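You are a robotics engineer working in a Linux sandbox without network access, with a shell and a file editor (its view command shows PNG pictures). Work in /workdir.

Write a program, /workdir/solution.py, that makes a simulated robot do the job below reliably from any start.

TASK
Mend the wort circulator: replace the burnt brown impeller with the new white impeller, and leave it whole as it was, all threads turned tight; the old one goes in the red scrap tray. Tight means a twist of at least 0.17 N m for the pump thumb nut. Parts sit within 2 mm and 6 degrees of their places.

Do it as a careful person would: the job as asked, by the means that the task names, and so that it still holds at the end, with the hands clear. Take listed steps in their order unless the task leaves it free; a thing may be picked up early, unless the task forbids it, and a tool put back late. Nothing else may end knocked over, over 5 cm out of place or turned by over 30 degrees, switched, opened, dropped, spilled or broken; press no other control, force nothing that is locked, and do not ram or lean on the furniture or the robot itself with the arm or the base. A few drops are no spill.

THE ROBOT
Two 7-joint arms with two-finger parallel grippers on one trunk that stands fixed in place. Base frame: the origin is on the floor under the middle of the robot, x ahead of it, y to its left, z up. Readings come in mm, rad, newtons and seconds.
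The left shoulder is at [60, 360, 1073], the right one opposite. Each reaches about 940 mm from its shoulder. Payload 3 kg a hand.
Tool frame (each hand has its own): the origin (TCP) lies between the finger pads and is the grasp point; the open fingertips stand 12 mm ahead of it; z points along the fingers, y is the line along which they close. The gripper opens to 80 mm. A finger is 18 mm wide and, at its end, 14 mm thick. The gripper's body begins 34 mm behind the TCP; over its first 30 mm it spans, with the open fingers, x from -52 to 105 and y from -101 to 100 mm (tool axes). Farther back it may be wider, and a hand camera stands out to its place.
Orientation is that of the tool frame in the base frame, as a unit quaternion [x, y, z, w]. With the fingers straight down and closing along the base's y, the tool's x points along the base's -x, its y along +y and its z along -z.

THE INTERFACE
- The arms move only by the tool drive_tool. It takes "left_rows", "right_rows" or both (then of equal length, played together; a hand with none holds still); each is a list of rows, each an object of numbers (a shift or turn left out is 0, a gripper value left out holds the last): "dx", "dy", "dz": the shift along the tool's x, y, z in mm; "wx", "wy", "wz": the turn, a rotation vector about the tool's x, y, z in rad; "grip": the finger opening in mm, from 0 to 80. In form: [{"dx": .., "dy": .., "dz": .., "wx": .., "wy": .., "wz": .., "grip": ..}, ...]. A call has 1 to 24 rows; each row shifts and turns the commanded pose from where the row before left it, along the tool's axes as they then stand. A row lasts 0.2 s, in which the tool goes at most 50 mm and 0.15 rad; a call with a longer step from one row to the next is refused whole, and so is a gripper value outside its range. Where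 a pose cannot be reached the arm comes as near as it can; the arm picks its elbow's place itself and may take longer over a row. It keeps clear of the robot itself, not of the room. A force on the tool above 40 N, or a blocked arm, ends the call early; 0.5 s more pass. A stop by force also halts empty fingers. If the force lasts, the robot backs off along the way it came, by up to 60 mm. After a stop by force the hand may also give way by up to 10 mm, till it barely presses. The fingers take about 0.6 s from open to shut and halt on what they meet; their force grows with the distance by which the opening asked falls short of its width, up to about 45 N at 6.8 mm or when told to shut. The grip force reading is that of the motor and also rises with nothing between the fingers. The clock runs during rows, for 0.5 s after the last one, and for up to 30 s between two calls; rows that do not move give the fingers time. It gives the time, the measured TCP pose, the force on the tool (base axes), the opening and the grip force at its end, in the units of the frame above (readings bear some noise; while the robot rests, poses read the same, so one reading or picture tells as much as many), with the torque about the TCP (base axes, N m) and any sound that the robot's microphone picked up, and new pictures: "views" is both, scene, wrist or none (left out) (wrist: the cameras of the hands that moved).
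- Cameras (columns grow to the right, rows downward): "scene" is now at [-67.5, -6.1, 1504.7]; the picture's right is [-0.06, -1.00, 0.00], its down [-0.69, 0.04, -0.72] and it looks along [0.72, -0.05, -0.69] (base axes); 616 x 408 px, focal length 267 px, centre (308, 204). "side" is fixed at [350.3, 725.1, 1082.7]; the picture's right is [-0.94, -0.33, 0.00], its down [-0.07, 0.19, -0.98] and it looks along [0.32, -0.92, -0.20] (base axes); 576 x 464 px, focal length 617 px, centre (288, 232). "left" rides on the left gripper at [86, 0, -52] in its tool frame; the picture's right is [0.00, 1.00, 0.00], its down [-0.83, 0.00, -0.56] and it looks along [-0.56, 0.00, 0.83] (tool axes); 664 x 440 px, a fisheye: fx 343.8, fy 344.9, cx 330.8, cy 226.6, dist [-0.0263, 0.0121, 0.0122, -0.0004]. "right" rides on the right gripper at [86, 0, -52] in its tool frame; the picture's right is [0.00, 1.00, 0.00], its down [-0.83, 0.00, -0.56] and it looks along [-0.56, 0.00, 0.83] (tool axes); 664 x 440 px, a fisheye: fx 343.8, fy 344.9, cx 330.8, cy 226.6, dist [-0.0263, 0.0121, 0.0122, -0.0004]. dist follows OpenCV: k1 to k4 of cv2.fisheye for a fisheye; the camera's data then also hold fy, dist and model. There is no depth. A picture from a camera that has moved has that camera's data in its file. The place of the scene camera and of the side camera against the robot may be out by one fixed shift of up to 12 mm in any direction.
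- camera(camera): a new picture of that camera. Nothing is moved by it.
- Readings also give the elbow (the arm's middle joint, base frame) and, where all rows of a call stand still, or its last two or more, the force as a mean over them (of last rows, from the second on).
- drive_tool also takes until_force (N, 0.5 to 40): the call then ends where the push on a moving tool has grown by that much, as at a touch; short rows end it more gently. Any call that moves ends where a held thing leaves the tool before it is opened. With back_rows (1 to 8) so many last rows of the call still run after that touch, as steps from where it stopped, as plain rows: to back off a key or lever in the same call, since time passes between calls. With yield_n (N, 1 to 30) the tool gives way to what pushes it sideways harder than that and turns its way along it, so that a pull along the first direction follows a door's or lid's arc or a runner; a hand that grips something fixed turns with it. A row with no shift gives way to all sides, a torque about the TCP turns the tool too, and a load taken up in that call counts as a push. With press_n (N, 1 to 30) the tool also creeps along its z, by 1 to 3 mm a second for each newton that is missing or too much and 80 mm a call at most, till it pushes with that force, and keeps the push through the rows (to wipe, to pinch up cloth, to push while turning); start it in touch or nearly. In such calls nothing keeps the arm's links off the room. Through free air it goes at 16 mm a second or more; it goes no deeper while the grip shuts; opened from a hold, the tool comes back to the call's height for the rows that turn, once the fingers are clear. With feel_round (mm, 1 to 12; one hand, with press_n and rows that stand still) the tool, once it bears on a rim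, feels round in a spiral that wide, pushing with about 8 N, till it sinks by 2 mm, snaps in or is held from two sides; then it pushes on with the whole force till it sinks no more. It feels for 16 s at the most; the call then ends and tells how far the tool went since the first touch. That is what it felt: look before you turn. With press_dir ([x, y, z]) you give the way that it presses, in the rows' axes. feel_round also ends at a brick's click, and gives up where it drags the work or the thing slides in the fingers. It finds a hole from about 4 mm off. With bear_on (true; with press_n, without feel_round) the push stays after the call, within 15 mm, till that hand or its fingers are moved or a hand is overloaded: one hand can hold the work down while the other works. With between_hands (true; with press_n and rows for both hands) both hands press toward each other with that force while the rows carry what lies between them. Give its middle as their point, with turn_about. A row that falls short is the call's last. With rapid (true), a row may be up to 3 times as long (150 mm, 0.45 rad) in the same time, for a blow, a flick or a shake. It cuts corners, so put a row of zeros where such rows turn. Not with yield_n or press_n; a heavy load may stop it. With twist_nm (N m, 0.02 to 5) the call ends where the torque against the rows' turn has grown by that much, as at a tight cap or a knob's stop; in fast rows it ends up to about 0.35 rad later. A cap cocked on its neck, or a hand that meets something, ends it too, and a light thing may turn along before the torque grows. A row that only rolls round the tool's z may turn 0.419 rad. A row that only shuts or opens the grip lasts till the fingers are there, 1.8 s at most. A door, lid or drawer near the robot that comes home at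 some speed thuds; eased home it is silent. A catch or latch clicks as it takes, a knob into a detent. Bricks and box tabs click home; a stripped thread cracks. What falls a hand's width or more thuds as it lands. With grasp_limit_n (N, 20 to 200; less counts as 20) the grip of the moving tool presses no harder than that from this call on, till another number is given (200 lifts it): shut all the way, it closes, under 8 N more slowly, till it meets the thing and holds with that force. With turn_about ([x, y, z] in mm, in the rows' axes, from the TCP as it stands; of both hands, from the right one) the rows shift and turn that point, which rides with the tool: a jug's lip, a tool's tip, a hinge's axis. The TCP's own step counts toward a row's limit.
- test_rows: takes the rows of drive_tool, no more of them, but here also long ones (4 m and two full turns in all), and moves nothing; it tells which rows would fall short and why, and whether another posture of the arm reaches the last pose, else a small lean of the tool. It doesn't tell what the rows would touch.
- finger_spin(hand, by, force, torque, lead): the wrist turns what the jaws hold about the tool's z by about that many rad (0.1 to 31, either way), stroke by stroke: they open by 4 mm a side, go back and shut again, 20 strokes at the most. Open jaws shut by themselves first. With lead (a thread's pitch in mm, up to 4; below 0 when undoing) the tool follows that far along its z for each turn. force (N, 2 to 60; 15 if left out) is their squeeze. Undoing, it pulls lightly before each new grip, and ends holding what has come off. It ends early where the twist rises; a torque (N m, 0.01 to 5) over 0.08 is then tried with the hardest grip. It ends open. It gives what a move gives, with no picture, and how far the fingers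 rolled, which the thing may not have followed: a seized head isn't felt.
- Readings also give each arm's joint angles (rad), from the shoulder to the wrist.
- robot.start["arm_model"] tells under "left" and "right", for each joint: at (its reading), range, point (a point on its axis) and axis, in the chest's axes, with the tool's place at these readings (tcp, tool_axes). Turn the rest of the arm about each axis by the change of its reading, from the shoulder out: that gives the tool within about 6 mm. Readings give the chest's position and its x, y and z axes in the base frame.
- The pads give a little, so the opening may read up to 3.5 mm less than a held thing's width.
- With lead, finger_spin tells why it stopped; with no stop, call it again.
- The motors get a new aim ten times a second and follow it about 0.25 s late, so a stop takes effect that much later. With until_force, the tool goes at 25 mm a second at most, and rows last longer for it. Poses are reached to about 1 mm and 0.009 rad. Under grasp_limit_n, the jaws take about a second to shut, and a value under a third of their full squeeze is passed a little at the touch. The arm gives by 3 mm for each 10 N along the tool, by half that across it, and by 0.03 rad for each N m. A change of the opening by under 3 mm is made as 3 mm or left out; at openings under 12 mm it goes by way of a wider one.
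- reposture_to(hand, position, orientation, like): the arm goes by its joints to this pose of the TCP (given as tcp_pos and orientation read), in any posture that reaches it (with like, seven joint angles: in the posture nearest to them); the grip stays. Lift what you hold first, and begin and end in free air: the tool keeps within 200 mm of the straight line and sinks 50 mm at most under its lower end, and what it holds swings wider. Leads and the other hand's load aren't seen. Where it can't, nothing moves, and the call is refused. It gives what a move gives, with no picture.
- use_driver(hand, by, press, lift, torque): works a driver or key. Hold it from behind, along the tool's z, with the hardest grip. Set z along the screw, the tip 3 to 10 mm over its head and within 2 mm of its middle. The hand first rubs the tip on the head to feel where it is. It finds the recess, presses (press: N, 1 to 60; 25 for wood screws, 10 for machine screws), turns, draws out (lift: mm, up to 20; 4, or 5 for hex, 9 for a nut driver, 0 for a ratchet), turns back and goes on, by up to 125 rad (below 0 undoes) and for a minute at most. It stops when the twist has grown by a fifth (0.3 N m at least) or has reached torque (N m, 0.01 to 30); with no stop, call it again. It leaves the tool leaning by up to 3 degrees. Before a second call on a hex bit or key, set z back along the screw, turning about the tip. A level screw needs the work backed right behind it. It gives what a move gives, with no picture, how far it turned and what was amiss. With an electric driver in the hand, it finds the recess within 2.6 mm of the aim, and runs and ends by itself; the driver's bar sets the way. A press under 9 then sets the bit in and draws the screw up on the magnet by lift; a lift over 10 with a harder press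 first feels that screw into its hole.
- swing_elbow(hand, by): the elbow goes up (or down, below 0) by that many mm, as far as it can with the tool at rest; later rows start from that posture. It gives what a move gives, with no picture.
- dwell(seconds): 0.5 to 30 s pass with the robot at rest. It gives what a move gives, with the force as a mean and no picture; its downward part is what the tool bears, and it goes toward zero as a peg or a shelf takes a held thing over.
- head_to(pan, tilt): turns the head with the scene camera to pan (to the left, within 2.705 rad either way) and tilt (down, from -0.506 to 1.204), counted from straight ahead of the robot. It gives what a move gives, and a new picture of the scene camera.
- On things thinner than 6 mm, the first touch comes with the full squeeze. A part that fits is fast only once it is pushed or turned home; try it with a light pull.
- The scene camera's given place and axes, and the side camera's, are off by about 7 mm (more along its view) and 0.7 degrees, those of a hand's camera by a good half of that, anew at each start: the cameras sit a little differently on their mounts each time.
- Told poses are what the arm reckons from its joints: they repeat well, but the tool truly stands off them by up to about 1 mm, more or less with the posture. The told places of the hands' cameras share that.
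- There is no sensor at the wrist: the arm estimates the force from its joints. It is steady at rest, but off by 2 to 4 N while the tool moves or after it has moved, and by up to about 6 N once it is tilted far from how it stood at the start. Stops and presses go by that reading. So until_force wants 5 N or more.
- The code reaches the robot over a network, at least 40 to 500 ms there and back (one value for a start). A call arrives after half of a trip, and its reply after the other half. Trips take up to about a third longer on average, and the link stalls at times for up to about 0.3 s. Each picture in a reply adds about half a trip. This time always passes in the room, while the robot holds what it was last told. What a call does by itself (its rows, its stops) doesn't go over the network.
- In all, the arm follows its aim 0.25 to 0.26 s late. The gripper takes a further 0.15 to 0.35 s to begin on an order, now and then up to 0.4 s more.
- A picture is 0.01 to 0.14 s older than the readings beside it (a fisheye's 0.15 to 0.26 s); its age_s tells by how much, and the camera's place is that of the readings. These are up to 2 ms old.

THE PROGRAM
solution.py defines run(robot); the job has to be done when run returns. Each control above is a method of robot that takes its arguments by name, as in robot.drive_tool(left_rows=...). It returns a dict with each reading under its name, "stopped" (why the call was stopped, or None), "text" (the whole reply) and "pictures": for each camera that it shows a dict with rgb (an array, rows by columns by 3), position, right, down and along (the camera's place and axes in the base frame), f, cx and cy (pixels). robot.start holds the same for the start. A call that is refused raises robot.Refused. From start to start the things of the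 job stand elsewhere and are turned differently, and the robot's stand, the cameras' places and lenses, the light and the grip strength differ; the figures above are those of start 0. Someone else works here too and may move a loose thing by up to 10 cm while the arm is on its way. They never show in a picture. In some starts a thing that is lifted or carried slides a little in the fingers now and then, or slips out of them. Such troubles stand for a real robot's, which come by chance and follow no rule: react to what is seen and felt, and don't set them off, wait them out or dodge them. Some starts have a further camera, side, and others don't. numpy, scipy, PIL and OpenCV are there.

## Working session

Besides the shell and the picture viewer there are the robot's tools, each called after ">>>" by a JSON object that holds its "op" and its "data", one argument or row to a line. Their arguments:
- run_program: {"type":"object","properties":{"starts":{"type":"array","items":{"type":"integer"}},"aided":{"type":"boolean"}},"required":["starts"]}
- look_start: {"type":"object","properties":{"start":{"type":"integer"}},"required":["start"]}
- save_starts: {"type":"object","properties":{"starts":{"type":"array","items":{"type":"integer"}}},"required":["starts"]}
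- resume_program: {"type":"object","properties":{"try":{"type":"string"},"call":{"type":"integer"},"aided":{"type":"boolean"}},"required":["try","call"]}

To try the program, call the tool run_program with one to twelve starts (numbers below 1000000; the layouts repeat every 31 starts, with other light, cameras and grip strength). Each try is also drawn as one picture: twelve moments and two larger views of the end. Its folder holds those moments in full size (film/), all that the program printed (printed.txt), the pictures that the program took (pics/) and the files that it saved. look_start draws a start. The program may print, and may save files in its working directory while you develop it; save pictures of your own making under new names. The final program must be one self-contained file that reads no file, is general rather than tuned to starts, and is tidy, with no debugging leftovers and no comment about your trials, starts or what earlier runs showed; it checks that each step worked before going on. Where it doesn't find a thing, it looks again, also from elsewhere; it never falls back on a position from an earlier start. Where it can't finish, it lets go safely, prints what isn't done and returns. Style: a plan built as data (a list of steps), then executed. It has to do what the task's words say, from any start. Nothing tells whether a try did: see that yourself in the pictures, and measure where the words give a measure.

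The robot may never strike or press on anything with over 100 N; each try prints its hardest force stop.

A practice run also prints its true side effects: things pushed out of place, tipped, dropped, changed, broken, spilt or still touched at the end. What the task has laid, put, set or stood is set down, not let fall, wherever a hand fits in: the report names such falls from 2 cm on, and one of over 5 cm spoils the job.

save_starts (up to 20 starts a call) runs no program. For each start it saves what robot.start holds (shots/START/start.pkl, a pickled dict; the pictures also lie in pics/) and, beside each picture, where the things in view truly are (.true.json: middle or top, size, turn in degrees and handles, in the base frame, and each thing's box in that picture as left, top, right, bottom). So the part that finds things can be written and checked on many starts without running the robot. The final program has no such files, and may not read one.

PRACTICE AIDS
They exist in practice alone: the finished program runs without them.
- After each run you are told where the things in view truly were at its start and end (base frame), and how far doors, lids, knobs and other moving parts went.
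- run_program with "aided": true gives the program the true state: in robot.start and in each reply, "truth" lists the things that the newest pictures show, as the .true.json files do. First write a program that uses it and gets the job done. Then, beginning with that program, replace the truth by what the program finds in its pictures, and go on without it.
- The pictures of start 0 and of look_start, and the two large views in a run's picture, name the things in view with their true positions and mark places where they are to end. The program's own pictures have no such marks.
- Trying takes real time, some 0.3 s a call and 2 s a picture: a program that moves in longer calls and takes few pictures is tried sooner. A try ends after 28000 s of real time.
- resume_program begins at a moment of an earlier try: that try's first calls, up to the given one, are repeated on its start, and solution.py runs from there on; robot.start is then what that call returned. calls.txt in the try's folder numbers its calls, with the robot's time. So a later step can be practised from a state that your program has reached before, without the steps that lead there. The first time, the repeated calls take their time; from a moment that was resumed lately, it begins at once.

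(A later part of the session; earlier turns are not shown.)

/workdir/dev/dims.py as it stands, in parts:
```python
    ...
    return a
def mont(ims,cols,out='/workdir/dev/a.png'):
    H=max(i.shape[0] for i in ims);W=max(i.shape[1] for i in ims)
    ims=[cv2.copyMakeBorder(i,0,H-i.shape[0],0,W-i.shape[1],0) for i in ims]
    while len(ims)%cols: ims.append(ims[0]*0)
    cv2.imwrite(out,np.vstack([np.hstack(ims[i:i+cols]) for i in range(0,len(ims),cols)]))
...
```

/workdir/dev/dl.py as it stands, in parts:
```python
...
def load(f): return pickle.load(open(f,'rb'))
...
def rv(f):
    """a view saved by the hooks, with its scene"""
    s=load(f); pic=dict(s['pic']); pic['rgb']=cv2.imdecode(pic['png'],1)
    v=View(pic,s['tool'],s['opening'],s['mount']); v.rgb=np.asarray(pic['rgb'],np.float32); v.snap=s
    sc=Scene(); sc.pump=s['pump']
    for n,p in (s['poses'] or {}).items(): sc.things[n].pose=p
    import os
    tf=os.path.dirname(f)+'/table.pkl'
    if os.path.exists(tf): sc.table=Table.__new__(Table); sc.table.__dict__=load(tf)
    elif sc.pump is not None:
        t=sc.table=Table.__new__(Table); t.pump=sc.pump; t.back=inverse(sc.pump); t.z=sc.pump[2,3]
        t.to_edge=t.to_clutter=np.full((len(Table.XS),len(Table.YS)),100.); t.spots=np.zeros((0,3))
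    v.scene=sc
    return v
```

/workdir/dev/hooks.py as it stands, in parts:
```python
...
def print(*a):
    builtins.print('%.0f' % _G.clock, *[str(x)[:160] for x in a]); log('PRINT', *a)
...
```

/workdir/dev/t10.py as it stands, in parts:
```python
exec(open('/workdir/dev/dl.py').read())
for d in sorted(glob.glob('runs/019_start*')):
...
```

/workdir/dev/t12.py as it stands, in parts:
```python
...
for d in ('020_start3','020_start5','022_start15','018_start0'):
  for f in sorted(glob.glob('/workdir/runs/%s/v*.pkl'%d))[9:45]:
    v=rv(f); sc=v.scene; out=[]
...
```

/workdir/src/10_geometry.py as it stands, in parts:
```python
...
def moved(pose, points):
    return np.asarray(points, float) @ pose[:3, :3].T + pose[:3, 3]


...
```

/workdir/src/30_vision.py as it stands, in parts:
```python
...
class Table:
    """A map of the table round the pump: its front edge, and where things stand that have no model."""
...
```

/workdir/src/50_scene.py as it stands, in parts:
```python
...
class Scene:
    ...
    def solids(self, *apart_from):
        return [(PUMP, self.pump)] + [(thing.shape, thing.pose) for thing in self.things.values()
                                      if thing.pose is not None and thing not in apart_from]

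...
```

>>> {"op": "run_program", "data": {
  "starts": [1,2,4,6,7,8,9,10,11,12,13,15],
  "aided": true
}}

```text
start 1: the program ran to its end; ended at 956 s after 309 calls; force stops 0; side effects: none; picture: runs/023_start1/film.png
truly, at the start (base frame, mm): white impeller middle [668.0, -240.0, 773.0], turned -69.0 degrees; steel pump head middle [681.0, -100.0, 837.0], turned -90.0 degrees; pump thumb nut middle [695.0, -48.0, 825.0], turned -90.0 degrees; pump thumb nut middle [695.0, -152.0, 825.0], turned -90.0 degrees; red scrap tray top [722.0, 80.0, 749.0], turned -132.0 degrees; red scrap tray middle [722.0, 80.0, 760.0], turned -132.0 degrees; clamp carton middle [890.0, 200.0, 760.0], turned -96.0 degrees; washer carton middle [905.0, 115.0, 756.0], turned -82.0 degrees; cleaning powder tub middle [980.0, 45.0, 782.0], turned -90.0 degrees; grease tin middle [975.0, 210.0, 762.0], turned -90.0 degrees; seal pot middle [990.0, 130.0, 767.0], turned -90.0 degrees
truly, at the end (base frame, mm): white impeller middle [695.0, -100.0, 809.0], turned -69.0 degrees; steel pump head middle [681.0, -100.0, 837.0], turned -90.0 degrees; pump thumb nut middle [695.0, -48.0, 825.0], turned 45.0 degrees; pump thumb nut middle [695.0, -152.0, 825.0], turned 68.0 degrees; burnt brown impeller middle [723.0, 81.0, 777.0], turned -81.0 degrees; red scrap tray top [722.0, 80.0, 749.0], turned -132.0 degrees
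956 Done: the new impeller is in, the pump is whole and tight, and the old impeller is in the tray.

start 2: the program ran to its end; ended at 1048 s after 335 calls; force stops 0; side effects: none; picture: runs/023_start2/film.png
truly, at the start (base frame, mm): white impeller middle [658.0, -180.0, 773.0], turned -92.0 degrees; steel pump head middle [681.0, -50.0, 837.0], turned -90.0 degrees; pump thumb nut middle [695.0, 2.0, 825.0], turned -90.0 degrees; pump thumb nut middle [695.0, -102.0, 825.0], turned -90.0 degrees; red scrap tray top [637.0, 127.0, 749.0], turned -96.0 degrees; red scrap tray middle [637.0, 127.0, 760.0], turned -96.0 degrees; leaflet middle [914.0, -271.0, 878.0], turned -94.0 degrees
truly, at the end (base frame, mm): white impeller middle [694.0, -50.0, 809.0], turned -81.0 degrees; steel pump head middle [681.0, -50.0, 837.0], turned -90.0 degrees; pump thumb nut middle [695.0, 2.0, 825.0], turned 31.0 degrees; pump thumb nut middle [695.0, -102.0, 825.0], turned 31.0 degrees; burnt brown impeller middle [636.0, 127.0, 777.0], turned -89.0 degrees; red scrap tray top [637.0, 127.0, 749.0], turned -96.0 degrees
427 set the head aside: the head slipped out of the fingers
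578 put the right nut on its stud: the right nut slipped out of the fingers
1048 Done: the new impeller is in, the pump is whole and tight, and the old impeller is in the tray.

start 4: the program ran to its end; ended at 966 s after 324 calls; force stops 0; side effects: none; picture: runs/023_start4/film.png
truly, at the start (base frame, mm): white impeller middle [710.0, -309.0, 773.0], turned -109.0 degrees; steel pump head middle [681.0, 0.0, 837.0], turned -90.0 degrees; pump thumb nut middle [695.0, 52.0, 825.0], turned -90.0 degrees; pump thumb nut middle [695.0, -52.0, 825.0], turned -90.0 degrees; red scrap tray top [749.0, 156.0, 749.0], turned -99.0 degrees; leaflet middle [900.0, -232.0, 878.0], turned -90.0 degrees
truly, at the end (base frame, mm): white impeller middle [695.0, -1.0, 809.0], turned -81.0 degrees; steel pump head middle [681.0, -1.0, 837.0], turned -90.0 degrees; pump thumb nut middle [695.0, 52.0, 825.0], turned 13.0 degrees; pump thumb nut middle [695.0, -52.0, 825.0], turned 45.0 degrees; burnt brown impeller middle [717.0, 142.0, 777.0], turned -84.0 degrees; red scrap tray top [749.0, 156.0, 749.0], turned -99.0 degrees
966 Done: the new impeller is in, the pump is whole and tight, and the old impeller is in the tray.

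start 6: the program ran to its end; ended at 542 s after 205 calls; force stops 0; side effects: none; picture: runs/023_start6/film.png
truly, at the start (base frame, mm): white impeller middle [667.0, -198.0, 773.0], turned -87.0 degrees; steel pump head middle [681.0, -50.0, 837.0], turned -90.0 degrees; pump thumb nut middle [695.0, 2.0, 825.0], turned -90.0 degrees; pump thumb nut middle [695.0, -102.0, 825.0], turned -90.0 degrees; red scrap tray top [772.0, 153.0, 749.0], turned -104.0 degrees; red scrap tray middle [772.0, 153.0, 760.0], turned -104.0 degrees
truly, at the end (base frame, mm): white impeller middle [667.0, -198.0, 773.0], turned -87.0 degrees; steel pump head middle [664.0, -384.0, 771.0], turned -120.0 degrees; pump thumb nut middle [614.0, 109.0, 753.0], turned 11.0 degrees; pump thumb nut middle [615.0, -291.0, 753.0], turned -15.0 degrees; burnt brown impeller middle [754.0, 140.0, 777.0], turned -90.0 degrees; red scrap tray top [772.0, 153.0, 749.0], turned -104.0 degrees; red scrap tray middle [772.0, 153.0, 760.0], turned -104.0 degrees; washer carton middle [905.0, 165.0, 756.0], turned -82.0 degrees; clamp carton middle [890.0, 250.0, 760.0], turned -96.0 degrees; cleaning powder tub middle [980.0, 95.0, 782.0], turned -90.0 degrees; seal pot middle [990.0, 180.0, 767.0], turned -90.0 degrees; grease tin middle [975.0, 260.0, 762.0], turned -90.0 degrees; leaflet middle [899.0, -253.0, 878.0], turned -89.0 degrees
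542 Stopped: the new impeller is nowhere to be seen. Not done: fit the new impeller; put the head back; put the right nut on its stud; put the left nut on its stud; tighten the right nut; tighten the left nut; see that the

start 7: the program ran to its end; ended at 966 s after 326 calls; force stops 0; side effects: none; picture: runs/023_start7/film.png
truly, at the start (base frame, mm): white impeller middle [592.0, 12.0, 773.0], turned -33.0 degrees; steel pump head middle [681.0, 0.0, 837.0], turned -90.0 degrees; pump thumb nut middle [695.0, 52.0, 825.0], turned -90.0 degrees; pump thumb nut middle [695.0, -52.0, 825.0], turned -90.0 degrees; red scrap tray top [696.0, 214.0, 749.0], turned -117.0 degrees; red scrap tray middle [696.0, 214.0, 760.0], turned -117.0 degrees; clamp carton middle [890.0, 300.0, 760.0], turned -96.0 degrees
truly, at the end (base frame, mm): white impeller middle [695.0, 0.0, 809.0], turned -37.0 degrees; steel pump head middle [681.0, 0.0, 837.0], turned -90.0 degrees; pump thumb nut middle [695.0, 52.0, 825.0], turned 53.0 degrees; pump thumb nut middle [695.0, -52.0, 825.0], turned 50.0 degrees; burnt brown impeller middle [696.0, 216.0, 777.0], turned -74.0 degrees; red scrap tray top [696.0, 214.0, 749.0], turned -117.0 degrees
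966 Done: the new impeller is in, the pump is whole and tight, and the old impeller is in the tray.

start 8: the program ran to its end; ended at 1056 s after 409 calls; force stops 0; side effects: none; picture: runs/023_start8/film.png
truly, at the start (base frame, mm): white impeller middle [764.0, -324.0, 773.0], turned -120.0 degrees; steel pump head middle [731.0, 0.0, 837.0], turned -90.0 degrees; pump thumb nut middle [745.0, 52.0, 825.0], turned -90.0 degrees; pump thumb nut middle [745.0, -52.0, 825.0], turned -90.0 degrees; red scrap tray top [744.0, 245.0, 749.0], turned -76.0 degrees; red scrap tray middle [744.0, 245.0, 760.0], turned -76.0 degrees
truly, at the end (base frame, mm): white impeller middle [745.0, 0.0, 809.0], turned -105.0 degrees; steel pump head middle [732.0, -1.0, 837.0], turned -90.0 degrees; pump thumb nut middle [745.0, 52.0, 825.0], turned 28.0 degrees; pump thumb nut middle [745.0, -52.0, 825.0], turned 25.0 degrees; burnt brown impeller middle [741.0, 247.0, 777.0], turned -77.0 degrees; red scrap tray top [744.0, 245.0, 749.0], turned -76.0 degrees
1056 Done: the new impeller is in, the pump is whole and tight, and the old impeller is in the tray.

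start 9: the program ran to its end; ended at 974 s after 339 calls; force stops 0; side effects: none; picture: runs/023_start9/film.png
truly, at the start (base frame, mm): white impeller middle [579.0, -50.0, 773.0], turned -157.0 degrees; steel pump head middle [681.0, 0.0, 837.0], turned -90.0 degrees; pump thumb nut middle [695.0, 52.0, 825.0], turned -90.0 degrees; pump thumb nut middle [695.0, -52.0, 825.0], turned -90.0 degrees; red scrap tray top [726.0, 163.0, 749.0], turned 168.0 degrees; leaflet middle [862.0, -242.0, 878.0], turned -91.0 degrees; red scrap tray middle [726.0, 163.0, 760.0], turned 168.0 degrees
truly, at the end (base frame, mm): white impeller middle [695.0, -1.0, 809.0], turned -159.0 degrees; steel pump head middle [681.0, 0.0, 837.0], turned -90.0 degrees; pump thumb nut middle [695.0, 52.0, 825.0], turned 56.0 degrees; pump thumb nut middle [695.0, -52.0, 825.0], turned 84.0 degrees; burnt brown impeller middle [701.0, 139.0, 777.0], turned -90.0 degrees; red scrap tray top [726.0, 163.0, 749.0], turned 168.0 degrees
217 set the right nut aside: the right nut slipped out of the fingers
974 Done: the new impeller is in, the pump is whole and tight, and the old impeller is in the tray.

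start 10: the program ran to its end; ended at 596 s after 302 calls; force stops 0; side effects: wp impeller on the floor; picture: runs/023_start10/film.png
truly, at the start (base frame, mm): white impeller middle [656.0, -315.0, 773.0], turned 62.0 degrees; steel pump head middle [731.0, -100.0, 837.0], turned -90.0 degrees; pump thumb nut middle [745.0, -48.0, 825.0], turned -90.0 degrees; pump thumb nut middle [745.0, -152.0, 825.0], turned -90.0 degrees; red scrap tray top [814.0, 107.0, 749.0], turned -82.0 degrees; red scrap tray middle [814.0, 107.0, 760.0], turned -82.0 degrees
truly, at the end (base frame, mm): white impeller middle [961.0, -103.0, 23.0], turned -47.0 degrees; steel pump head middle [717.0, -449.0, 771.0], turned -137.0 degrees; pump thumb nut middle [664.0, 60.0, 753.0], turned 2.0 degrees; pump thumb nut middle [686.0, -222.0, 753.0], turned 13.0 degrees; burnt brown impeller middle [786.0, 88.0, 777.0], turned -83.0 degrees; red scrap tray top [814.0, 107.0, 749.0], turned -82.0 degrees
427 put the old impeller in the tray: the old impeller slipped out of the fingers
474 fit the new impeller: the new impeller slipped out of the fingers
526 fit the new impeller: no hand can get at the new impeller
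561 fit the new impeller: no hand can get at the new impeller
567 fit the new impeller: no hand can get at the new impeller
573 fit the new impeller: no hand can get at the new impeller
580 fit the new impeller: no hand can get at the new impeller
586 fit the new impeller: no hand can get at the new impeller
592 fit the new impeller: no hand can get at the new impeller
596 Stopped: no hand can get at the new impeller. Not done: fit the new impeller; put the head back; put the right nut on its stud; put the left nut on its stud; tighten the right nut; tighten the left nut; see that the

start 11: the program ran to its end; ended at 971 s after 309 calls; force stops 0; side effects: none; picture: runs/023_start11/film.png
truly, at the start (base frame, mm): white impeller middle [622.0, -232.0, 773.0], turned -154.0 degrees; steel pump head middle [681.0, -100.0, 837.0], turned -90.0 degrees; pump thumb nut middle [695.0, -48.0, 825.0], turned -90.0 degrees; pump thumb nut middle [695.0, -152.0, 825.0], turned -90.0 degrees; red scrap tray top [627.0, 91.0, 749.0], turned -65.0 degrees; red scrap tray middle [627.0, 91.0, 760.0], turned -65.0 degrees; clamp carton middle [890.0, 200.0, 760.0], turned -96.0 degrees
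truly, at the end (base frame, mm): white impeller middle [695.0, -100.0, 809.0], turned -154.0 degrees; steel pump head middle [682.0, -101.0, 837.0], turned -90.0 degrees; pump thumb nut middle [695.0, -48.0, 825.0], turned 50.0 degrees; pump thumb nut middle [695.0, -152.0, 825.0], turned 53.0 degrees; burnt brown impeller middle [627.0, 93.0, 777.0], turned -76.0 degrees; red scrap tray top [627.0, 91.0, 749.0], turned -65.0 degrees
971 Done: the new impeller is in, the pump is whole and tight, and the old impeller is in the tray.

start 12: the program ran to its end; ended at 415 s after 122 calls; force stops 0; side effects: none; picture: runs/023_start12/film.png
truly, at the start (base frame, mm): white impeller middle [704.0, -321.0, 773.0], turned -152.0 degrees; steel pump head middle [731.0, 0.0, 837.0], turned -90.0 degrees; pump thumb nut middle [745.0, 52.0, 825.0], turned -90.0 degrees; pump thumb nut middle [745.0, -52.0, 825.0], turned -90.0 degrees; red scrap tray top [657.0, 260.0, 749.0], turned -96.0 degrees; red scrap tray middle [657.0, 260.0, 760.0], turned -96.0 degrees; leaflet middle [963.0, -224.0, 878.0], turned -90.0 degrees; clamp carton middle [940.0, 300.0, 760.0], turned -96.0 degrees
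truly, at the end (base frame, mm): white impeller middle [704.0, -321.0, 773.0], turned -152.0 degrees; steel pump head middle [731.0, 0.0, 837.0], turned -90.0 degrees; pump thumb nut middle [665.0, 121.0, 753.0], turned -71.0 degrees; pump thumb nut middle [704.0, -160.0, 753.0], turned -15.0 degrees; red scrap tray top [657.0, 260.0, 749.0], turned -96.0 degrees
400 set the head aside: no hand can get at the head
401 set the head aside: no hand can get at the head
402 set the head aside: no hand can get at the head
404 set the head aside: no hand can get at the head
405 set the head aside: no hand can get at the head
407 set the head aside: no hand can get at the head
408 set the head aside: no hand can get at the head
410 set the head aside: no hand can get at the head
415 Stopped: no hand can get at the head. Not done: set the head aside; put the old impeller in the tray; fit the new impeller; put the head back; put the right nut on its stud; put the left nut on its stud; tigh

start 13: the program ran to its end; ended at 1072 s after 453 calls; force stops 0; side effects: none; picture: runs/023_start13/film.png
truly, at the start (base frame, mm): white impeller middle [768.0, -247.0, 773.0], turned 116.0 degrees; steel pump head middle [731.0, 0.0, 837.0], turned -90.0 degrees; pump thumb nut middle [745.0, 52.0, 825.0], turned -90.0 degrees; pump thumb nut middle [745.0, -52.0, 825.0], turned -90.0 degrees; red scrap tray top [827.0, 157.0, 749.0], turned -87.0 degrees
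truly, at the end (base frame, mm): white impeller middle [745.0, 0.0, 809.0], turned 132.0 degrees; steel pump head middle [732.0, 0.0, 837.0], turned -90.0 degrees; pump thumb nut middle [745.0, 52.0, 825.0], turned 19.0 degrees; pump thumb nut middle [745.0, -52.0, 825.0], turned 34.0 degrees; burnt brown impeller middle [826.0, 157.0, 777.0], turned -83.0 degrees; red scrap tray top [827.0, 157.0, 749.0], turned -87.0 degrees
543 put the head back: the head slipped out of the fingers
648 put the left nut on its stud: the left nut slipped out of the fingers
1072 Done: the new impeller is in, the pump is whole and tight, and the old impeller is in the tray.

start 15: the program ran to its end; ended at 941 s after 305 calls; force stops 0; side effects: none; picture: runs/023_start15/film.png
truly, at the start (base frame, mm): white impeller middle [352.0, -530.0, 773.0], turned 13.0 degrees; steel pump head middle [517.0, -446.0, 837.0], turned -135.0 degrees; pump thumb nut middle [564.0, -419.0, 825.0], turned -135.0 degrees; pump thumb nut middle [490.0, -493.0, 825.0], turned -135.0 degrees; red scrap tray top [699.0, -355.0, 749.0], turned -148.0 degrees; leaflet middle [517.0, -754.0, 878.0], turned -133.0 degrees
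truly, at the end (base frame, mm): white impeller middle [527.0, -456.0, 809.0], turned 29.0 degrees; steel pump head middle [517.0, -446.0, 837.0], turned -135.0 degrees; pump thumb nut middle [564.0, -419.0, 825.0], turned 8.0 degrees; pump thumb nut middle [490.0, -493.0, 825.0], turned 14.0 degrees; burnt brown impeller middle [697.0, -355.0, 777.0], turned -120.0 degrees; red scrap tray top [699.0, -355.0, 749.0], turned -148.0 degrees
941 Done: the new impeller is in, the pump is whole and tight, and the old impeller is in the tray.
```

```bash
cd /workdir; cp solution.py dev/sol_023.py; python3 dev/an.py 023 175 | grep -v test_rows | grep -v "err \[.*true yaw.* tilt 0 0\.[0-9]s$" | head -130
```

```text
## 023_start1
## 023_start2
  - set the head aside
     426.6 PRINT set the head aside: the head slipped out of the fingers
     429.3 confirm head True [11 15 76 76] [-0.1 1. 66.5] yaw0.4 tilt0.3 | err [ 0.2 -0.2 1. ] true yaw -90.0 tilt 0 1.8s
  - put the right nut on its stud
     577.8 PRINT put the right nut on its stud: the right nut slipped out of the fingers
## 023_start4
  - look over the table
     32.8 seek new impeller True [75 75 37 37] [ 14.9 -310.1 -0. ] yaw0.2 tilt0.1 | err [-0.3 -2.4 0.5] true yaw -109.0 tilt 0 2.6s
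## 023_start6
  - fit the new impeller
     499.0 seek new impeller False [44 43 40 39] [ -27.8 -147.2 0.1] yaw15.0 tilt0.1 | err [ 0.2 0.7 -0.7] true yaw -87.0 tilt 0 13.1s
     519.5 seek new impeller False [44 42 41 41] [ -27.8 -147.2 0.1] yaw15.0 tilt0.1 | err [ 0.2 0.7 -0.7] true yaw -87.0 tilt 0 19.7s
     542.1 PRINT Stopped: the new impeller is nowhere to be seen. Not done: fit the new impeller; put the head back; put the right nut on its stud; put the left nut on its stud; t
## 023_start7
## 023_start8
  - put the old impeller in the tray
     482.8 calibrated left [745.1 0.6 746.4] 0.17 [ 81.7 -2.2 -55.9]
     505.0 load old impeller moved [ 0.2 -0.1 -0. ] [-0.3 2.8 0. ] agree 0.57 | err [ 2. -0.5 0.8] true yaw -76.0 tilt 2
  - fit the new impeller
## 023_start9
  - set the right nut aside
     217.2 PRINT set the right nut aside: the right nut slipped out of the fingers
  - fit the new impeller
## 023_start10
  - put the old impeller in the tray
     427.4 PRINT put the old impeller in the tray: the old impeller slipped out of the fingers
     429.3 confirm old impeller True [ 0 0 64 43] [ 1.7 0.4 36. ] yaw-0.0 tilt1.7 | err [ 1.3 -0.2 1.3] true yaw -98.0 tilt 0 1.3s
  - fit the new impeller
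     473.9 PRINT fit the new impeller: the new impeller slipped out of the fingers
     475.1 #254 r 1 [ -73.6 -176.2 160.8] y-10 l-0 r0.1 F [-1.3 0.2 1.7] Tz -0.05 o 32.0 0.0 heard: thud, thud
     475.8 confirm new impeller False [ 6 7 54 37] [ -73.8 -176.1 104.3] yaw-10.0 tilt0.3 | err [-289.5 -171.6 855.6] true yaw -48.0 tilt 72 0.6s
     478.6 confirm new impeller False [13 24 50 43] [ -73.8 -176.1 104.3] yaw-10.0 tilt0.3 | err [-288.5 -173.6 855.6] true yaw -47.0 tilt 73 0.6s
     481.1 seek new impeller True [45 43 42 42] [ 78.9 -261. 47.6] yaw12.7 tilt138.7 | err [-153.4 -262. 749.8] true yaw -47.0 tilt 73 16.7s
     501.1 confirm new impeller False [44 43 53 50] [ 78.9 -261. 47.6] yaw12.7 tilt138.7 | err [-153.4 -262. 749.8] true yaw -47.0 tilt 73 0.8s
     506.1 confirm new impeller False [17 18 55 40] [ 78.9 -261. 47.6] yaw12.7 tilt138.7 | err [-153.4 -262. 749.8] true yaw -47.0 tilt 73 0.8s
     508.8 seek new impeller False [43 36 36 33] [ 78.9 -261. 47.6] yaw12.7 tilt138.7 | err [-153.4 -262. 749.8] true yaw -47.0 tilt 73 11.7s
     525.7 seek new impeller True [48 44 44 43] [-174.4 453.7 47.5] yaw89.9 tilt139.5 | err [-392.5 437.3 749.5] true yaw -47.0 tilt 73 43.2s
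     525.7 PRINT fit the new impeller: no hand can get at the new impeller
     556.5 confirm new impeller True [48 48 64 57] [-174.2 453.7 47.3] yaw90.0 tilt139.6 | err [-392.2 437.3 749.3] true yaw -47.0 tilt 73 0.5s
     561.1 confirm new impeller True [48 48 64 56] [-174.4 453.8 47.2] yaw90.0 tilt139.6 | err [-392.4 437.4 749.2] true yaw -47.0 tilt 73 0.5s
     561.1 PRINT fit the new impeller: no hand can get at the new impeller
     562.6 confirm new impeller True [49 49 64 56] [-169.1 453.5 47.7] yaw91.7 tilt140.1 | err [-387. 437.4 749.5] true yaw -47.0 tilt 73 0.5s
     567.1 confirm new impeller True [54 54 64 57] [-167.3 453.4 47.7] yaw91.5 tilt140.3 | err [-385.2 437.4 749.5] true yaw -47.0 tilt 73 0.5s
     567.1 PRINT fit the new impeller: no hand can get at the new impeller
     568.7 confirm new impeller True [54 54 64 57] [-169.1 453.5 47.7] yaw91.6 tilt140.3 | err [-387. 437.4 749.4] true yaw -47.0 tilt 73 0.5s
     573.4 confirm new impeller True [54 54 64 57] [-167.8 453.5 47.7] yaw91.4 tilt140.3 | err [-385.8 437.5 749.4] true yaw -47.0 tilt 73 0.5s
     573.4 PRINT fit the new impeller: no hand can get at the new impeller
     574.9 confirm new impeller True [54 54 64 57] [-166.2 453.5 47.7] yaw91.5 tilt140.3 | err [-384.1 437.5 749.4] true yaw -47.0 tilt 73 0.6s
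     579.5 confirm new impeller True [54 54 63 56] [-165.7 453.6 47.6] yaw91.5 tilt140.3 | err [-383.6 437.6 749.4] true yaw -47.0 tilt 73 0.6s
     579.5 PRINT fit the new impeller: no hand can get at the new impeller
     581.1 confirm new impeller True [53 53 64 56] [-165.3 453.6 47.6] yaw91.5 tilt140.3 | err [-383.3 437.5 749.3] true yaw -47.0 tilt 73 0.5s
     585.5 confirm new impeller True [53 53 64 57] [-163.4 453.6 47.6] yaw91.4 tilt140.3 | err [-381.3 437.6 749.3] true yaw -47.0 tilt 73 0.5s
     585.5 PRINT fit the new impeller: no hand can get at the new impeller
     587.1 confirm new impeller True [54 54 64 57] [-165.4 453.7 47.6] yaw91.4 tilt140.3 | err [-383.4 437.6 749.3] true yaw -47.0 tilt 73 0.5s
     591.5 confirm new impeller True [53 53 63 56] [-163.6 453.6 47.6] yaw91.4 tilt140.3 | err [-381.5 437.6 749.3] true yaw -47.0 tilt 73 0.5s
     591.5 PRINT fit the new impeller: no hand can get at the new impeller
     596.3 PRINT Stopped: no hand can get at the new impeller. Not done: fit the new impeller; put the head back; put the right nut on its stud; put the left nut on its stud; tigh
## 023_start11
  - put the left nut on its stud
     593.9 #228 r 2 {'press_n': 10, 'feel_round': 4} [ 0.3 52.5 92.4] y90 l-0 r-0.2 F [-1.1 0.3 1.9] Tz 0.26 o 22.7 41.3 STOP2 it sank and bears again, or is held from two sides; 
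## 023_start12
  - set the head aside
     399.6 PRINT set the head aside: no hand can get at the head
     401.0 PRINT set the head aside: no hand can get at the head
     402.4 PRINT set the head aside: no hand can get at the head
     403.9 PRINT set the head aside: no hand can get at the head
     405.4 PRINT set the head aside: no hand can get at the head
     406.8 PRINT set the head aside: no hand can get at the head
     408.3 PRINT set the head aside: no hand can get at the head
     409.7 PRINT set the head aside: no hand can get at the head
     415.0 PRINT Stopped: no hand can get at the head. Not done: set the head aside; put the old impeller in the tray; fit the new impeller; put the head back; put the right nut o
## 023_start13
  - put the old impeller in the tray
     464.2 calibrated left [745. -0.4 744.6] -0.06 [ 84.7 2.2 -43.5]
  - put the head back
     543.1 #250 r 14 [ -9.7 -186.2 145.2] y14 l-0 r0.0 F [ 0.1 -2. 0. ] Tz -0.12 o 0.0 33.1 STOP8 the held thing left the tool; the commanded pose is now the heard: thud
     543.1 PRINT put the head back: the head slipped out of the fingers
     545.2 confirm head False [ 7 8 24 23] [ -10.4 -186.6 103.4] yaw-15.6 tilt0.2 | err [ 31. 24. 102.9] true yaw -111.0 tilt 0 1.1s
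     548.6 confirm head False [10 12 22 21] [ -10.4 -186.6 103.4] yaw-15.6 tilt0.2 | err [ 31. 24. 102.9] true yaw -111.0 tilt 0 1.3s
     553.6 seek head True [63 63 63 59] [ -41.7 -212.5 -0.1] yaw-20.8 tilt0.1 | err [ 0. -0.9 -0.5] true yaw -111.0 tilt 0 28.4s
  - put the left nut on its stud
     647.5 PRINT put the left nut on its stud: the left nut slipped out of the fingers
## 023_start15
  - put the left nut on its stud
     566.5 #219 r 2 {'press_n': 10, 'feel_round': 4} [ 0.1 51.9 92.6] y90 l-1 r0.1 F [-1.3 1.4 0.8] Tz 0.2 o 22.6 43.3 STOP2 it sank and bears again, or is held from two sides; th
```

```bash
cd /workdir; for s in 2 9 10 13; do echo "## $s"; grep -B4 -A9 "slipped" runs/023_start$s/log.txt | grep -v " view \|plan\|test_rows" | sed 's/STOP stopped in row \([0-9]*\) ([a-z]* hand): /STOP\1 /; s/  */ /g' | cut -c1-165 | grep -v "r 1 \[" ; done
```

```text
## 2
 422.4 #105 r 10 {'until_force': 7.0} [ -0.1 0.2 108.8] y30 l0 r0.1 F [ 0.6 -0.1 -1.7] Tz 0.22 o 42.9 0.0 
 424.1 #106 r 2 [ -0.2 0.1 108.8] y30 l0 r0.1 F [ 1.1 -0.1 -1.7] Tz 0.22 o 26.8 39.7 
 426.6 #107 r 9 {'until_force': 30} [ 0. 1.3 140.9] y30 l0 r0.1 F [ 0.9 -1.5 -1.4] Tz 0.06 o 0.0 29.3 STOP9 the held thing left the tool; the commanded pose is now t
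 426.6 PRINT set the head aside: the head slipped out of the fingers
 429.3 confirm head True [11 15 76 76] [-0.1 1. 66.5] yaw0.4 tilt0.3 | err [ 0.2 -0.2 1. ] true yaw -90.0 tilt 0 1.8s
 435.6 confirm head True [76 76 76 76] [-0.1 1. 66.4] yaw0.4 tilt0.3 | err [ 0.1 -0.3 0.9] true yaw -90.0 tilt 0 1.8s
--
 572.9 #193 r 10 {'until_force': 7.0} [ 20.5 -220.2 15.3] y0 l0 r-0.1 F [ 1.1 0.4 -0.8] Tz 0.11 o 38.9 0.1 
 574.5 #194 r 2 [ 20.6 -220.4 15.3] y0 l0 r-0.1 F [ 1.3 0.2 -0.7] Tz 0.1 o 22.9 40.2 
 575.8 #195 r 2 {'until_force': 30} [ 21. -220.3 22.8] y0 l0 r-0.1 F [ 1.9 -0.5 -0.8] Tz 0.05 o 22.9 39.7 
 577.8 #196 r 15 [ 14.2 -171. 92.7] y27 l1 r0.1 F [ 0.7 -1.2 -1.2] Tz 0.1 o 0.0 31.5 STOP6 the held thing left the tool; the commanded pose is now the
 577.8 PRINT put the right nut on its stud: the right nut slipped out of the fingers
 580.5 confirm right nut True [ 0 0 85 46] [ 17.4 -196.3 -0. ] yaw0.1 tilt0.0 | err [ 0.3 -0.4 0.6] true yaw -33.0 tilt 0 0.6s
 586.6 #205 r 3 [ 17.6 -196.5 65.1] y15 l-0 r-0.1 F [ 0.3 -0.7 -0.9] Tz 0.03 o 39.0 0.2 
 587.6 confirm right nut True [83 85 83 54] [ 17.6 -196.3 0. ] yaw15.1 tilt0.0 | err [ 0.5 -0.4 0.6] true yaw -33.0 tilt 0 0.6s
## 9
 213.9 load right nut moved [-0.8 0.1 -0.7] [-0.1 0.3 0. ] agree 0.82 | err [-0.2 0.5 0.6] true yaw 8.0 tilt 0
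 213.9 carry right nut OnTable [ -40. -160. 0.] yaw30.0 tilt0.0
 217.2 #57 r 24 {'until_force': 7.0} [ -40. -160.1 65.4] y30 l-0 r-0.2 F [-0.1 -1.2 0.3] Tz 0.08 o 0.0 27.0 STOP6 the held thing left the tool; the commanded pose is
 217.2 PRINT set the right nut aside: the right nut slipped out of the fingers
 219.6 confirm right nut True [ 0 0 84 48] [ -40.4 -159.8 -0. ] yaw0.0 tilt0.0 | err [-0.4 0.1 -0.1] true yaw 19.0 tilt 0 0.6s
 219.6 === unscrew the left nut
 223.2 #61 r 8 [ -0. 51.8 140.3] y67 l0 r-0.1 F [ 0.2 -1.7 0. ] Tz -0.13 o 31.9 0.1 
 224.2 pump as seen [-0.3 -0.1 -0.3] yaw-0.1 tilt0.0
 228.4 #65 r 10 {'until_force': 7.0} [ 0.4 52.3 90.5] y67 l0 r-0.2 F [ 0.1 -0.5 0.7] Tz 0.0 o 31.9 0.1 
## 10
 422.3 #166 r 10 {'until_force': 7.0} [ 1.2 0.3 92.5] y15 l-18 r-0.3 F [ 1.3 -0.4 2.1] Tz 0.11 o 31.8 0.0 
 423.3 #167 r 2 [-0.3 -0. 92.7] y15 l-18 r0.2 F [1.4 0.8 2.9] Tz -0.03 o 31.8 0.0 
 424.6 #168 r 2 [-0.2 -0. 92.9] y15 l-18 r0.2 F [1.5 0.8 3. ] Tz -0.03 o 14.8 45.0 
 427.4 #169 r 11 {'until_force': 30} [ 0.6 -0.3 134.9] y15 l-18 r0.2 F [ 1.6 2. -0.3] Tz -0.15 o 0.0 34.4 STOP11 the held thing left the tool; the commanded pose is 
 427.4 PRINT put the old impeller in the tray: the old impeller slipped out of the fingers
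 429.3 confirm old impeller True [ 0 0 64 43] [ 1.7 0.4 36. ] yaw-0.0 tilt1.7 | err [ 1.3 -0.2 1.3] true yaw -98.0 tilt 0 1.3s
--
 469.8 #250 r 10 {'until_force': 7.0} [ -90.2 -214.7 56.5] y-15 l-0 r-0.2 F [0.4 1.7 4.2] Tz -0.01 o 32.2 0.1 
 471.3 #251 r 2 [ -90.3 -214.8 56.5] y-15 l-0 r-0.2 F [0.5 1.5 4.3] Tz -0.01 o 15.0 45.1 
 472.3 #252 r 2 {'until_force': 30} [ -90.4 -214.6 64.5] y-15 l-0 r-0.2 F [0.3 1.4 0.6] Tz -0.08 o 15.0 45.5 
 473.9 #253 r 10 [ -73.6 -175.8 160.8] y-10 l-0 r0.1 F [-1.6 0.4 1.9] Tz -0.04 o 0.0 32.0 STOP5 the held thing left the tool; the commanded pose is now the
 473.9 PRINT fit the new impeller: the new impeller slipped out of the fingers
 475.8 confirm new impeller False [ 6 7 54 37] [ -73.8 -176.1 104.3] yaw-10.0 tilt0.3 | err [-289.5 -171.6 855.6] true yaw -48.0 tilt 72 0.6s
 477.8 #257 r 3 [-123.6 -175.6 185.5] y0 l-0 r0.1 F [ 1.9 -1.1 0.1] Tz -0.13 o 32.0 0.1 
 478.6 confirm new impeller False [13 24 50 43] [ -73.8 -176.1 104.3] yaw-10.0 tilt0.3 | err [-288.5 -173.6 855.6] true yaw -47.0 tilt 73 0.6s
 480.3 #260 r 2 [-164.2 -125.7 220.1] y-0 l-0 r0.1 F [ 1.7 -0.6 0.8] Tz -0.04 o 32.0 0.0 
 481.1 seek new impeller True [45 43 42 42] [ 78.9 -261. 47.6] yaw12.7 tilt138.7 | err [-153.4 -262. 749.8] true yaw -47.0 tilt 73 16.7s
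## 13
 537.5 #247 r 10 {'until_force': 7.0} [ -19.1 -360.3 42.4] y-0 l-0 r-0.1 F [0.3 0.2 1.4] Tz -0.01 o 43.0 0.1 
 539.6 #248 r 2 [ -19.1 -360.3 42. ] y-0 l-0 r-0.1 F [ 0.9 -0.8 0.1] Tz -0.1 o 26.9 42.7 
 540.6 #249 r 2 {'until_force': 30} [ -19.7 -360.3 50.1] y-0 l-0 r-0.1 F [ 1.3 -1.7 -1.1] Tz -0.2 o 26.9 42.9 
 543.1 #250 r 14 [ -9.7 -186.2 145.2] y14 l-0 r0.0 F [ 0.1 -2. 0. ] Tz -0.12 o 0.0 33.1 STOP8 the held thing left the tool; the commanded pose is now the heard: thud
 543.1 PRINT put the head back: the head slipped out of the fingers
 545.2 confirm head False [ 7 8 24 23] [ -10.4 -186.6 103.4] yaw-15.6 tilt0.2 | err [ 31. 24. 102.9] true yaw -111.0 tilt 0 1.1s
 547.8 #254 r 3 [ -60.5 -186.1 185.1] y-0 l-0 r0.1 F [ 1. -1.8 1.9] Tz -0.09 o 31.9 0.1 
 548.6 confirm head False [10 12 22 21] [ -10.4 -186.6 103.4] yaw-15.6 tilt0.2 | err [ 31. 24. 102.9] true yaw -111.0 tilt 0 1.3s
 552.0 #257 r 2 [ -99.3 -137.1 220.1] y-0 l-0 r0.1 F [-0.6 -0.9 1.6] Tz -0.25 o 31.9 0.1 
 553.6 seek head True [63 63 63 59] [ -41.7 -212.5 -0.1] yaw-20.8 tilt0.1 | err [ 0. -0.9 -0.5] true yaw -111.0 tilt 0 28.4s
--
 643.1 #316 r 10 {'until_force': 7.0} [-80.9 120.4 14.8] y0 l-0 r-0.2 F [ 0. -2. 0.8] Tz -0.1 o 39.7 0.0 
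 644.6 #317 r 2 [-81. 120.4 14.8] y0 l-0 r-0.2 F [ 0.1 -1.8 0.9] Tz -0.1 o 23.1 43.1 
 645.6 #318 r 2 {'until_force': 30} [-81. 120.3 23.6] y0 l-0 r-0.2 F [ 0.8 -1.4 -0.8] Tz -0.21 o 23.1 42.8 
 647.5 #321 r 16 [-77.2 117.2 107.5] y4 l-0 r0.1 F [-0.8 -0.2 -1.3] Tz -0.02 o 0.0 33.7 STOP4 the held thing left the tool; the commanded pose is now the
 647.5 PRINT put the left nut on its stud: the left nut slipped out of the fingers
 649.6 confirm left nut True [ 0 0 82 56] [-79.4 120.3 -0. ] yaw0.1 tilt0.0 | err [-0.3 0. -0.5] true yaw -52.0 tilt 0 0.5s
 655.6 #340 r 2 [-79.7 119.9 64.7] y0 l-0 r0.1 F [ 0.6 -0.5 0.1] Tz -0.01 o 39.1 0.0 
 656.5 confirm left nut True [83 84 83 46] [-79.2 120.2 -0. ] yaw0.0 tilt0.0 | err [-0.1 -0.1 -0.5] true yaw -52.0 tilt 0 0.5s
```

```bash
cd /workdir; sed -n '/fit the new impeller/,$p' runs/023_start6/log.txt | cut -c1-170; grep "new impeller\|carry" runs/023_start6/log.txt | head | cut -c1-170; sed -n '/set the head aside/,$p' runs/023_start12/log.txt | head -12 | cut -c1-170;  grep "carry" runs/023_start12/log.txt
```

```text
 485.0 ===  fit the new impeller
 485.0  plan new impeller OnPump  ('right', '[ -27.9 -147.1   57.1] y15 l-0 r0.1', 'grip', array([ 0.,  0., 57.])) 0.3s
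 487.9    #180 r 11  [ 58.7 180.7 118.8] y29 l-17 r0.2 F [ 0.5  1.7 -0.1] Tz 0.22 o 32.0 0.0 
 488.9  view v023 right [ 58.7 181.  118.7] y29 l-17 r0.2
 488.9   confirm new impeller False [0 0] [ -27.8 -147.2    0.1] yaw15.0 tilt0.1 | err [ 0.2  0.7 -0.7] true yaw -87.0 tilt 0 0.0s
 490.4    #183 r 10  [ 59.  179.6 119. ] y29 l-16 r0.1 F [0.2 0.7 0.5] Tz -0.09 o 32.0 0.0 
 491.3  view v024 right [ 58.8 179.7 118.7] y29 l-16 r0.1
 491.3   confirm new impeller False [0 0] [ -27.8 -147.2    0.1] yaw15.0 tilt0.1 | err [ 0.2  0.7 -0.7] true yaw -87.0 tilt 0 0.0s
 492.8    #186 r 9  [ 58.8 178.7 119.6] y29 l-16 r-0.0 F [0.5 0.7 0.1] Tz -0.04 o 32.0 0.0 
 493.8  view v025 right [ 58.8 178.7 119.7] y29 l-16 r-0.0
 493.8   seek new impeller False [] [ -27.8 -147.2    0.1] yaw15.0 tilt0.1 | err [ 0.2  0.7 -0.7] true yaw -87.0 tilt 0 0.3s
 495.7    #189 r 12  [ 58.9 177.3 120.5] y29 l-16 r-0.0 F [0.4 0.8 1.4] Tz 0.15 o 32.0 0.1 
 496.6  view v026 right [ 58.9 177.5 120.7] y29 l-16 r-0.0
 498.1    #192 r 8  [ 58.4 176.9 122.9] y28 l-15 r0.2 F [-0.4  2.1  1.4] Tz 0.04 o 32.0 0.0 
 499.0  view v027 right [ 58.4 176.9 123. ] y28 l-15 r0.2
 499.0   seek new impeller False [44 43 40 39] [ -27.8 -147.2    0.1] yaw15.0 tilt0.1 | err [ 0.2  0.7 -0.7] true yaw -87.0 tilt 0 13.1s
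 513.7    #195 r 6  [ 51.5 181.  129.2] y27 l-14 r0.2 F [-0.2  1.4  0.6] Tz 0.15 o 32.0 0.1 
 514.7  view v028 right [ 51.5 180.9 129.3] y27 l-14 r0.2
 516.1    #198 r 7  [ 51.2 180.3 130.1] y27 l-14 r0.2 F [0.2 1.4 1.5] Tz 0.09 o 32.0 0.1 
 517.1  view v029 right [ 51.2 180.4 130.5] y27 l-14 r0.2
 518.6    #201 r 13  [ 51.6 178.3 130.2] y27 l-14 r0.2 F [-1.3  1.2  0.3] Tz 0.13 o 32.0 0.0 
 519.5  view v030 right [ 51.5 178.5 130.3] y27 l-14 r0.2
 519.5   seek new impeller False [44 42 41 41] [ -27.8 -147.2    0.1] yaw15.0 tilt0.1 | err [ 0.2  0.7 -0.7] true yaw -87.0 tilt 0 19.7s
 541.1    #204 r 1  [ 51.6 178.4 130.2] y27 l-14 r-0.0 F [-0.4  1.8  0.5] Tz 0.39 o 47.8 0.0 
 542.1    #205 r 18  [ 51.6 177.2 131.4] y27 l-14 r-0.0 F [-0.3  2.3  1.3] Tz 0.33 o 47.8 0.0 
 542.1 PRINT Stopped: the new impeller is nowhere to be seen. Not done: fit the new impeller; put the head back; put the right nut on its stud; put the left nut on its st
  35.5   seek new impeller True [75 42 42 35] [ -27.8 -147.2    0.1] yaw0.0 tilt0.1 | err [ 0.2  0.7 -0.7] true yaw -87.0 tilt 0 2.6s
 214.9  carry right nut OnTable [ -80. -240.    0.] yaw15.0 tilt0.0
 392.8  carry left nut OnTable [-80. 160.   0.] yaw30.0 tilt0.0
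 424.4  carry head OnTable [ -20. -340.    0.] yaw-30.0 tilt0.0
 469.0  carry old impeller InTray [ 59.6 190.9   4.1] yaw30.0 tilt0.0
 485.0 ===  fit the new impeller
 485.0  plan new impeller OnPump  ('right', '[ -27.9 -147.1   57.1] y15 l-0 r0.1', 'grip', array([ 0.,  0., 57.])) 0.3s
 488.9   confirm new impeller False [0 0] [ -27.8 -147.2    0.1] yaw15.0 tilt0.1 | err [ 0.2  0.7 -0.7] true yaw -87.0 tilt 0 0.0s
 491.3   confirm new impeller False [0 0] [ -27.8 -147.2    0.1] yaw15.0 tilt0.1 | err [ 0.2  0.7 -0.7] true yaw -87.0 tilt 0 0.0s
 493.8   seek new impeller False [] [ -27.8 -147.2    0.1] yaw15.0 tilt0.1 | err [ 0.2  0.7 -0.7] true yaw -87.0 tilt 0 0.3s
 394.7 ===  set the head aside
 394.7  plan head OnTable 0 None 0.0s
 394.7  plan head OnTable 0 None 0.0s
 396.4  view v016 right [-79.6 120.8  65.1] y0 l-0 r-0.3
 396.4   confirm head False [0 0] [ 0.  0. 66.] yaw-0.0 tilt0.0 | err [-0.1  0.  -0.2] true yaw -90.0 tilt 0 0.1s
 398.7    #104 r 6  [-50.5   0.2 184.6] y0 l-0 r0.0 F [0.  1.8 0.3] Tz 0.04 o 38.7 0.0 
 399.6  view v017 right [-50.1   0.1 184.5] y0 l-0 r0.1
 399.6   confirm head True [71 71] [-0. -0. 66.] yaw0.0 tilt0.0 | err [-0.1  0.  -0.1] true yaw -90.0 tilt 0 0.1s
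 399.6 PRINT set the head aside: no hand can get at the head
 399.6  plan head OnTable 0 None 0.0s
 399.6  plan head OnTable 0 None 0.0s
 401.0  view v018 right [-50.1   0.1 184.6] y0 l-0 r0.1
 209.0  carry right nut OnTable [ -40. -160.    0.] yaw15.0 tilt0.0
 381.3  carry left nut OnTable [-80. 120.   0.] yaw-0.0 tilt0.0
```

```bash
cd /workdir; cat > dev/tm.py <<'E'
# table maps of tries
exec(open('/workdir/dev/dl.py').read())
ims=[]
for d in sorted(glob.glob('/workdir/runs/'+sys.argv[1]),key=lambda d:int(d.split('start')[-1])):
    t=load(d+'/table.pkl'); v=rv(d+'/v011.pkl')
    im=np.full(t['to_edge'].shape+(3,),200,np.uint8); im[t['to_edge']<=0]=(60,60,60); im[t['to_clutter']<=0]=(200,80,80)
    im=cv2.resize(im,None,fx=1.4,fy=1.4,interpolation=cv2.INTER_NEAREST)
    def px(p): q=moved(t['back'],p); return (int((q[1]-Table.YS[0])/4*1.4),int((q[0]-Table.XS[0])/4*1.4))
    for s in t['spots']: cv2.circle(im,px(s),1,(0,150,0),-1)
    for sh,p in v.scene.solids(): cv2.circle(im,px(p[:3,3]),int(sh.high[0]/4*1.4),(0,0,255),1)
    im=np.ascontiguousarray(im[::-1,::-1]); cv2.putText(im,d.split('start')[-1],(5,20),0,.7,(0,0,0),2); ims.append(im)
while len(ims)%4: ims.append(0*ims[0])
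cv2.imwrite('/workdir/dev/a.png',np.vstack([np.hstack(ims[i:i+4]) for i in range(0,len(ims),4)])[...,::-1])
E
python3 dev/tm.py '023_start*'; sed -n '/put the old impeller in/,/fit the new/p' runs/023_start6/log.txt | cut -c1-170 | grep -v test_rows | tail -22
cat > solution.py <<'E'
def run(robot):
    print(robot.start['text'][-900:])
    r = robot.drive_tool(right_rows=[{'dx': 30.0}]*3)
    print(r['text'])
E
```

```text
 453.9    #159 r 9  [  0.7   0.  142.5] y30 l-18 r0.0 F [0.5 0.9 0.7] Tz 0.14 o 31.7 0.0 
 454.9  view v019 right [  0.5   0.  142.3] y30 l-18 r-0.1
 454.9   confirm old impeller True [62 63] [ 0.6  0.3 35.8] yaw30.0 tilt0.0 | err [ 0.5  0.2 -0.9] true yaw -90.0 tilt 0 0.1s
 456.4    #162 r 1  [  0.5  -0.1 142.3] y30 l-18 r-0.1 F [0.4 1.5 0.1] Tz 0.25 o 31.7 0.0 
 459.2    #163 r 10 {'until_force': 7.0} [ 1.1  1.1 92.4] y30 l-18 r-0.1 F [-0.3  2.3  0.6] Tz 0.39 o 31.7 0.1 
 460.7    #164 r 2  [ 1.   0.9 92.1] y30 l-18 r-0.1 F [0.2 2.3 0.6] Tz 0.46 o 15.1 40.2 
 463.7    #165 r 11 {'until_force': 30} [  1.4   0.8 133.5] y30 l-18 r-0.1 F [-0.5  1.9 -0.5] Tz 0.18 o 14.8 40.4 
 466.6    #167 r 7  [ 61.3 191.8 124.4] y30 l-18 r-0.2 F [-0.4  1.5  0.3] Tz 0.12 o 14.8 40.4 
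 467.6  view v020 right [ 61.4 191.7 124.2] y30 l-18 r-0.2
 467.6   confirm tray True [71] [ 77.9 204.2   0.3] yaw76.0 tilt0.3 | err [ 0.7  1.1 -0.5] true yaw -104.0 tilt 0 0.0s
 469.0  view v021 right [ 61.4 191.7 124.3] y30 l-18 r-0.2
 469.0   load old impeller moved [-0.8  0.  -0.2] [-0.  -1.1 -0. ] agree 0.62 | err [ 0.6  1.4 -1.3] true yaw -90.0 tilt 0
 469.0  carry old impeller InTray [ 59.6 190.9   4.1] yaw30.0 tilt0.0
 470.7    #172 r 1  [ 61.7 191.4 123.9] y30 l-16 r-0.3 F [-0.3  2.  -0.3] Tz 0.1 o 14.8 40.1 
 471.9    #173 r 2  [ 61.1 191.9 125.6] y30 l-17 r-0.0 F [-0.7  1.2  0. ] Tz 0.12 o 14.8 39.6 
 477.5    #174 r 24 {'until_force': 7.0} [ 60.3 191.6  64.8] y30 l-17 r-0.0 F [-0.2  1.6 -0.1] Tz 0.11 o 14.8 40.2 
 481.4    #175 r 5 {'until_force': 7.0} [ 60.6 192.2  59.9] y30 l-17 r-0.0 F [0.  2.9 1.8] Tz 0.2 o 14.8 40.3 STOP stopped in row 5 (right hand): the force on the tool ch
 482.8    #176 r 1  [ 60.6 191.7  60. ] y30 l-17 r-0.0 F [-0.5  2.9  1.5] Tz -0.02 o 32.0 0.0 
 484.1    #177 r 2  [ 60.8 192.3 110.1] y30 l-17 r-0.0 F [0.4 1.2 2.4] Tz 0.04 o 32.0 0.0 
 485.0  view v022 right [ 60.8 192.  110. ] y30 l-17 r-0.0
 485.0   confirm old impeller True [69 72 46 34] [ 59.7 190.7   3.8] yaw30.0 tilt0.0 | err [ 0.5  0.5 -1. ] true yaw -90.0 tilt 0 0.8s
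 485.0 ===  fit the new impeller
```

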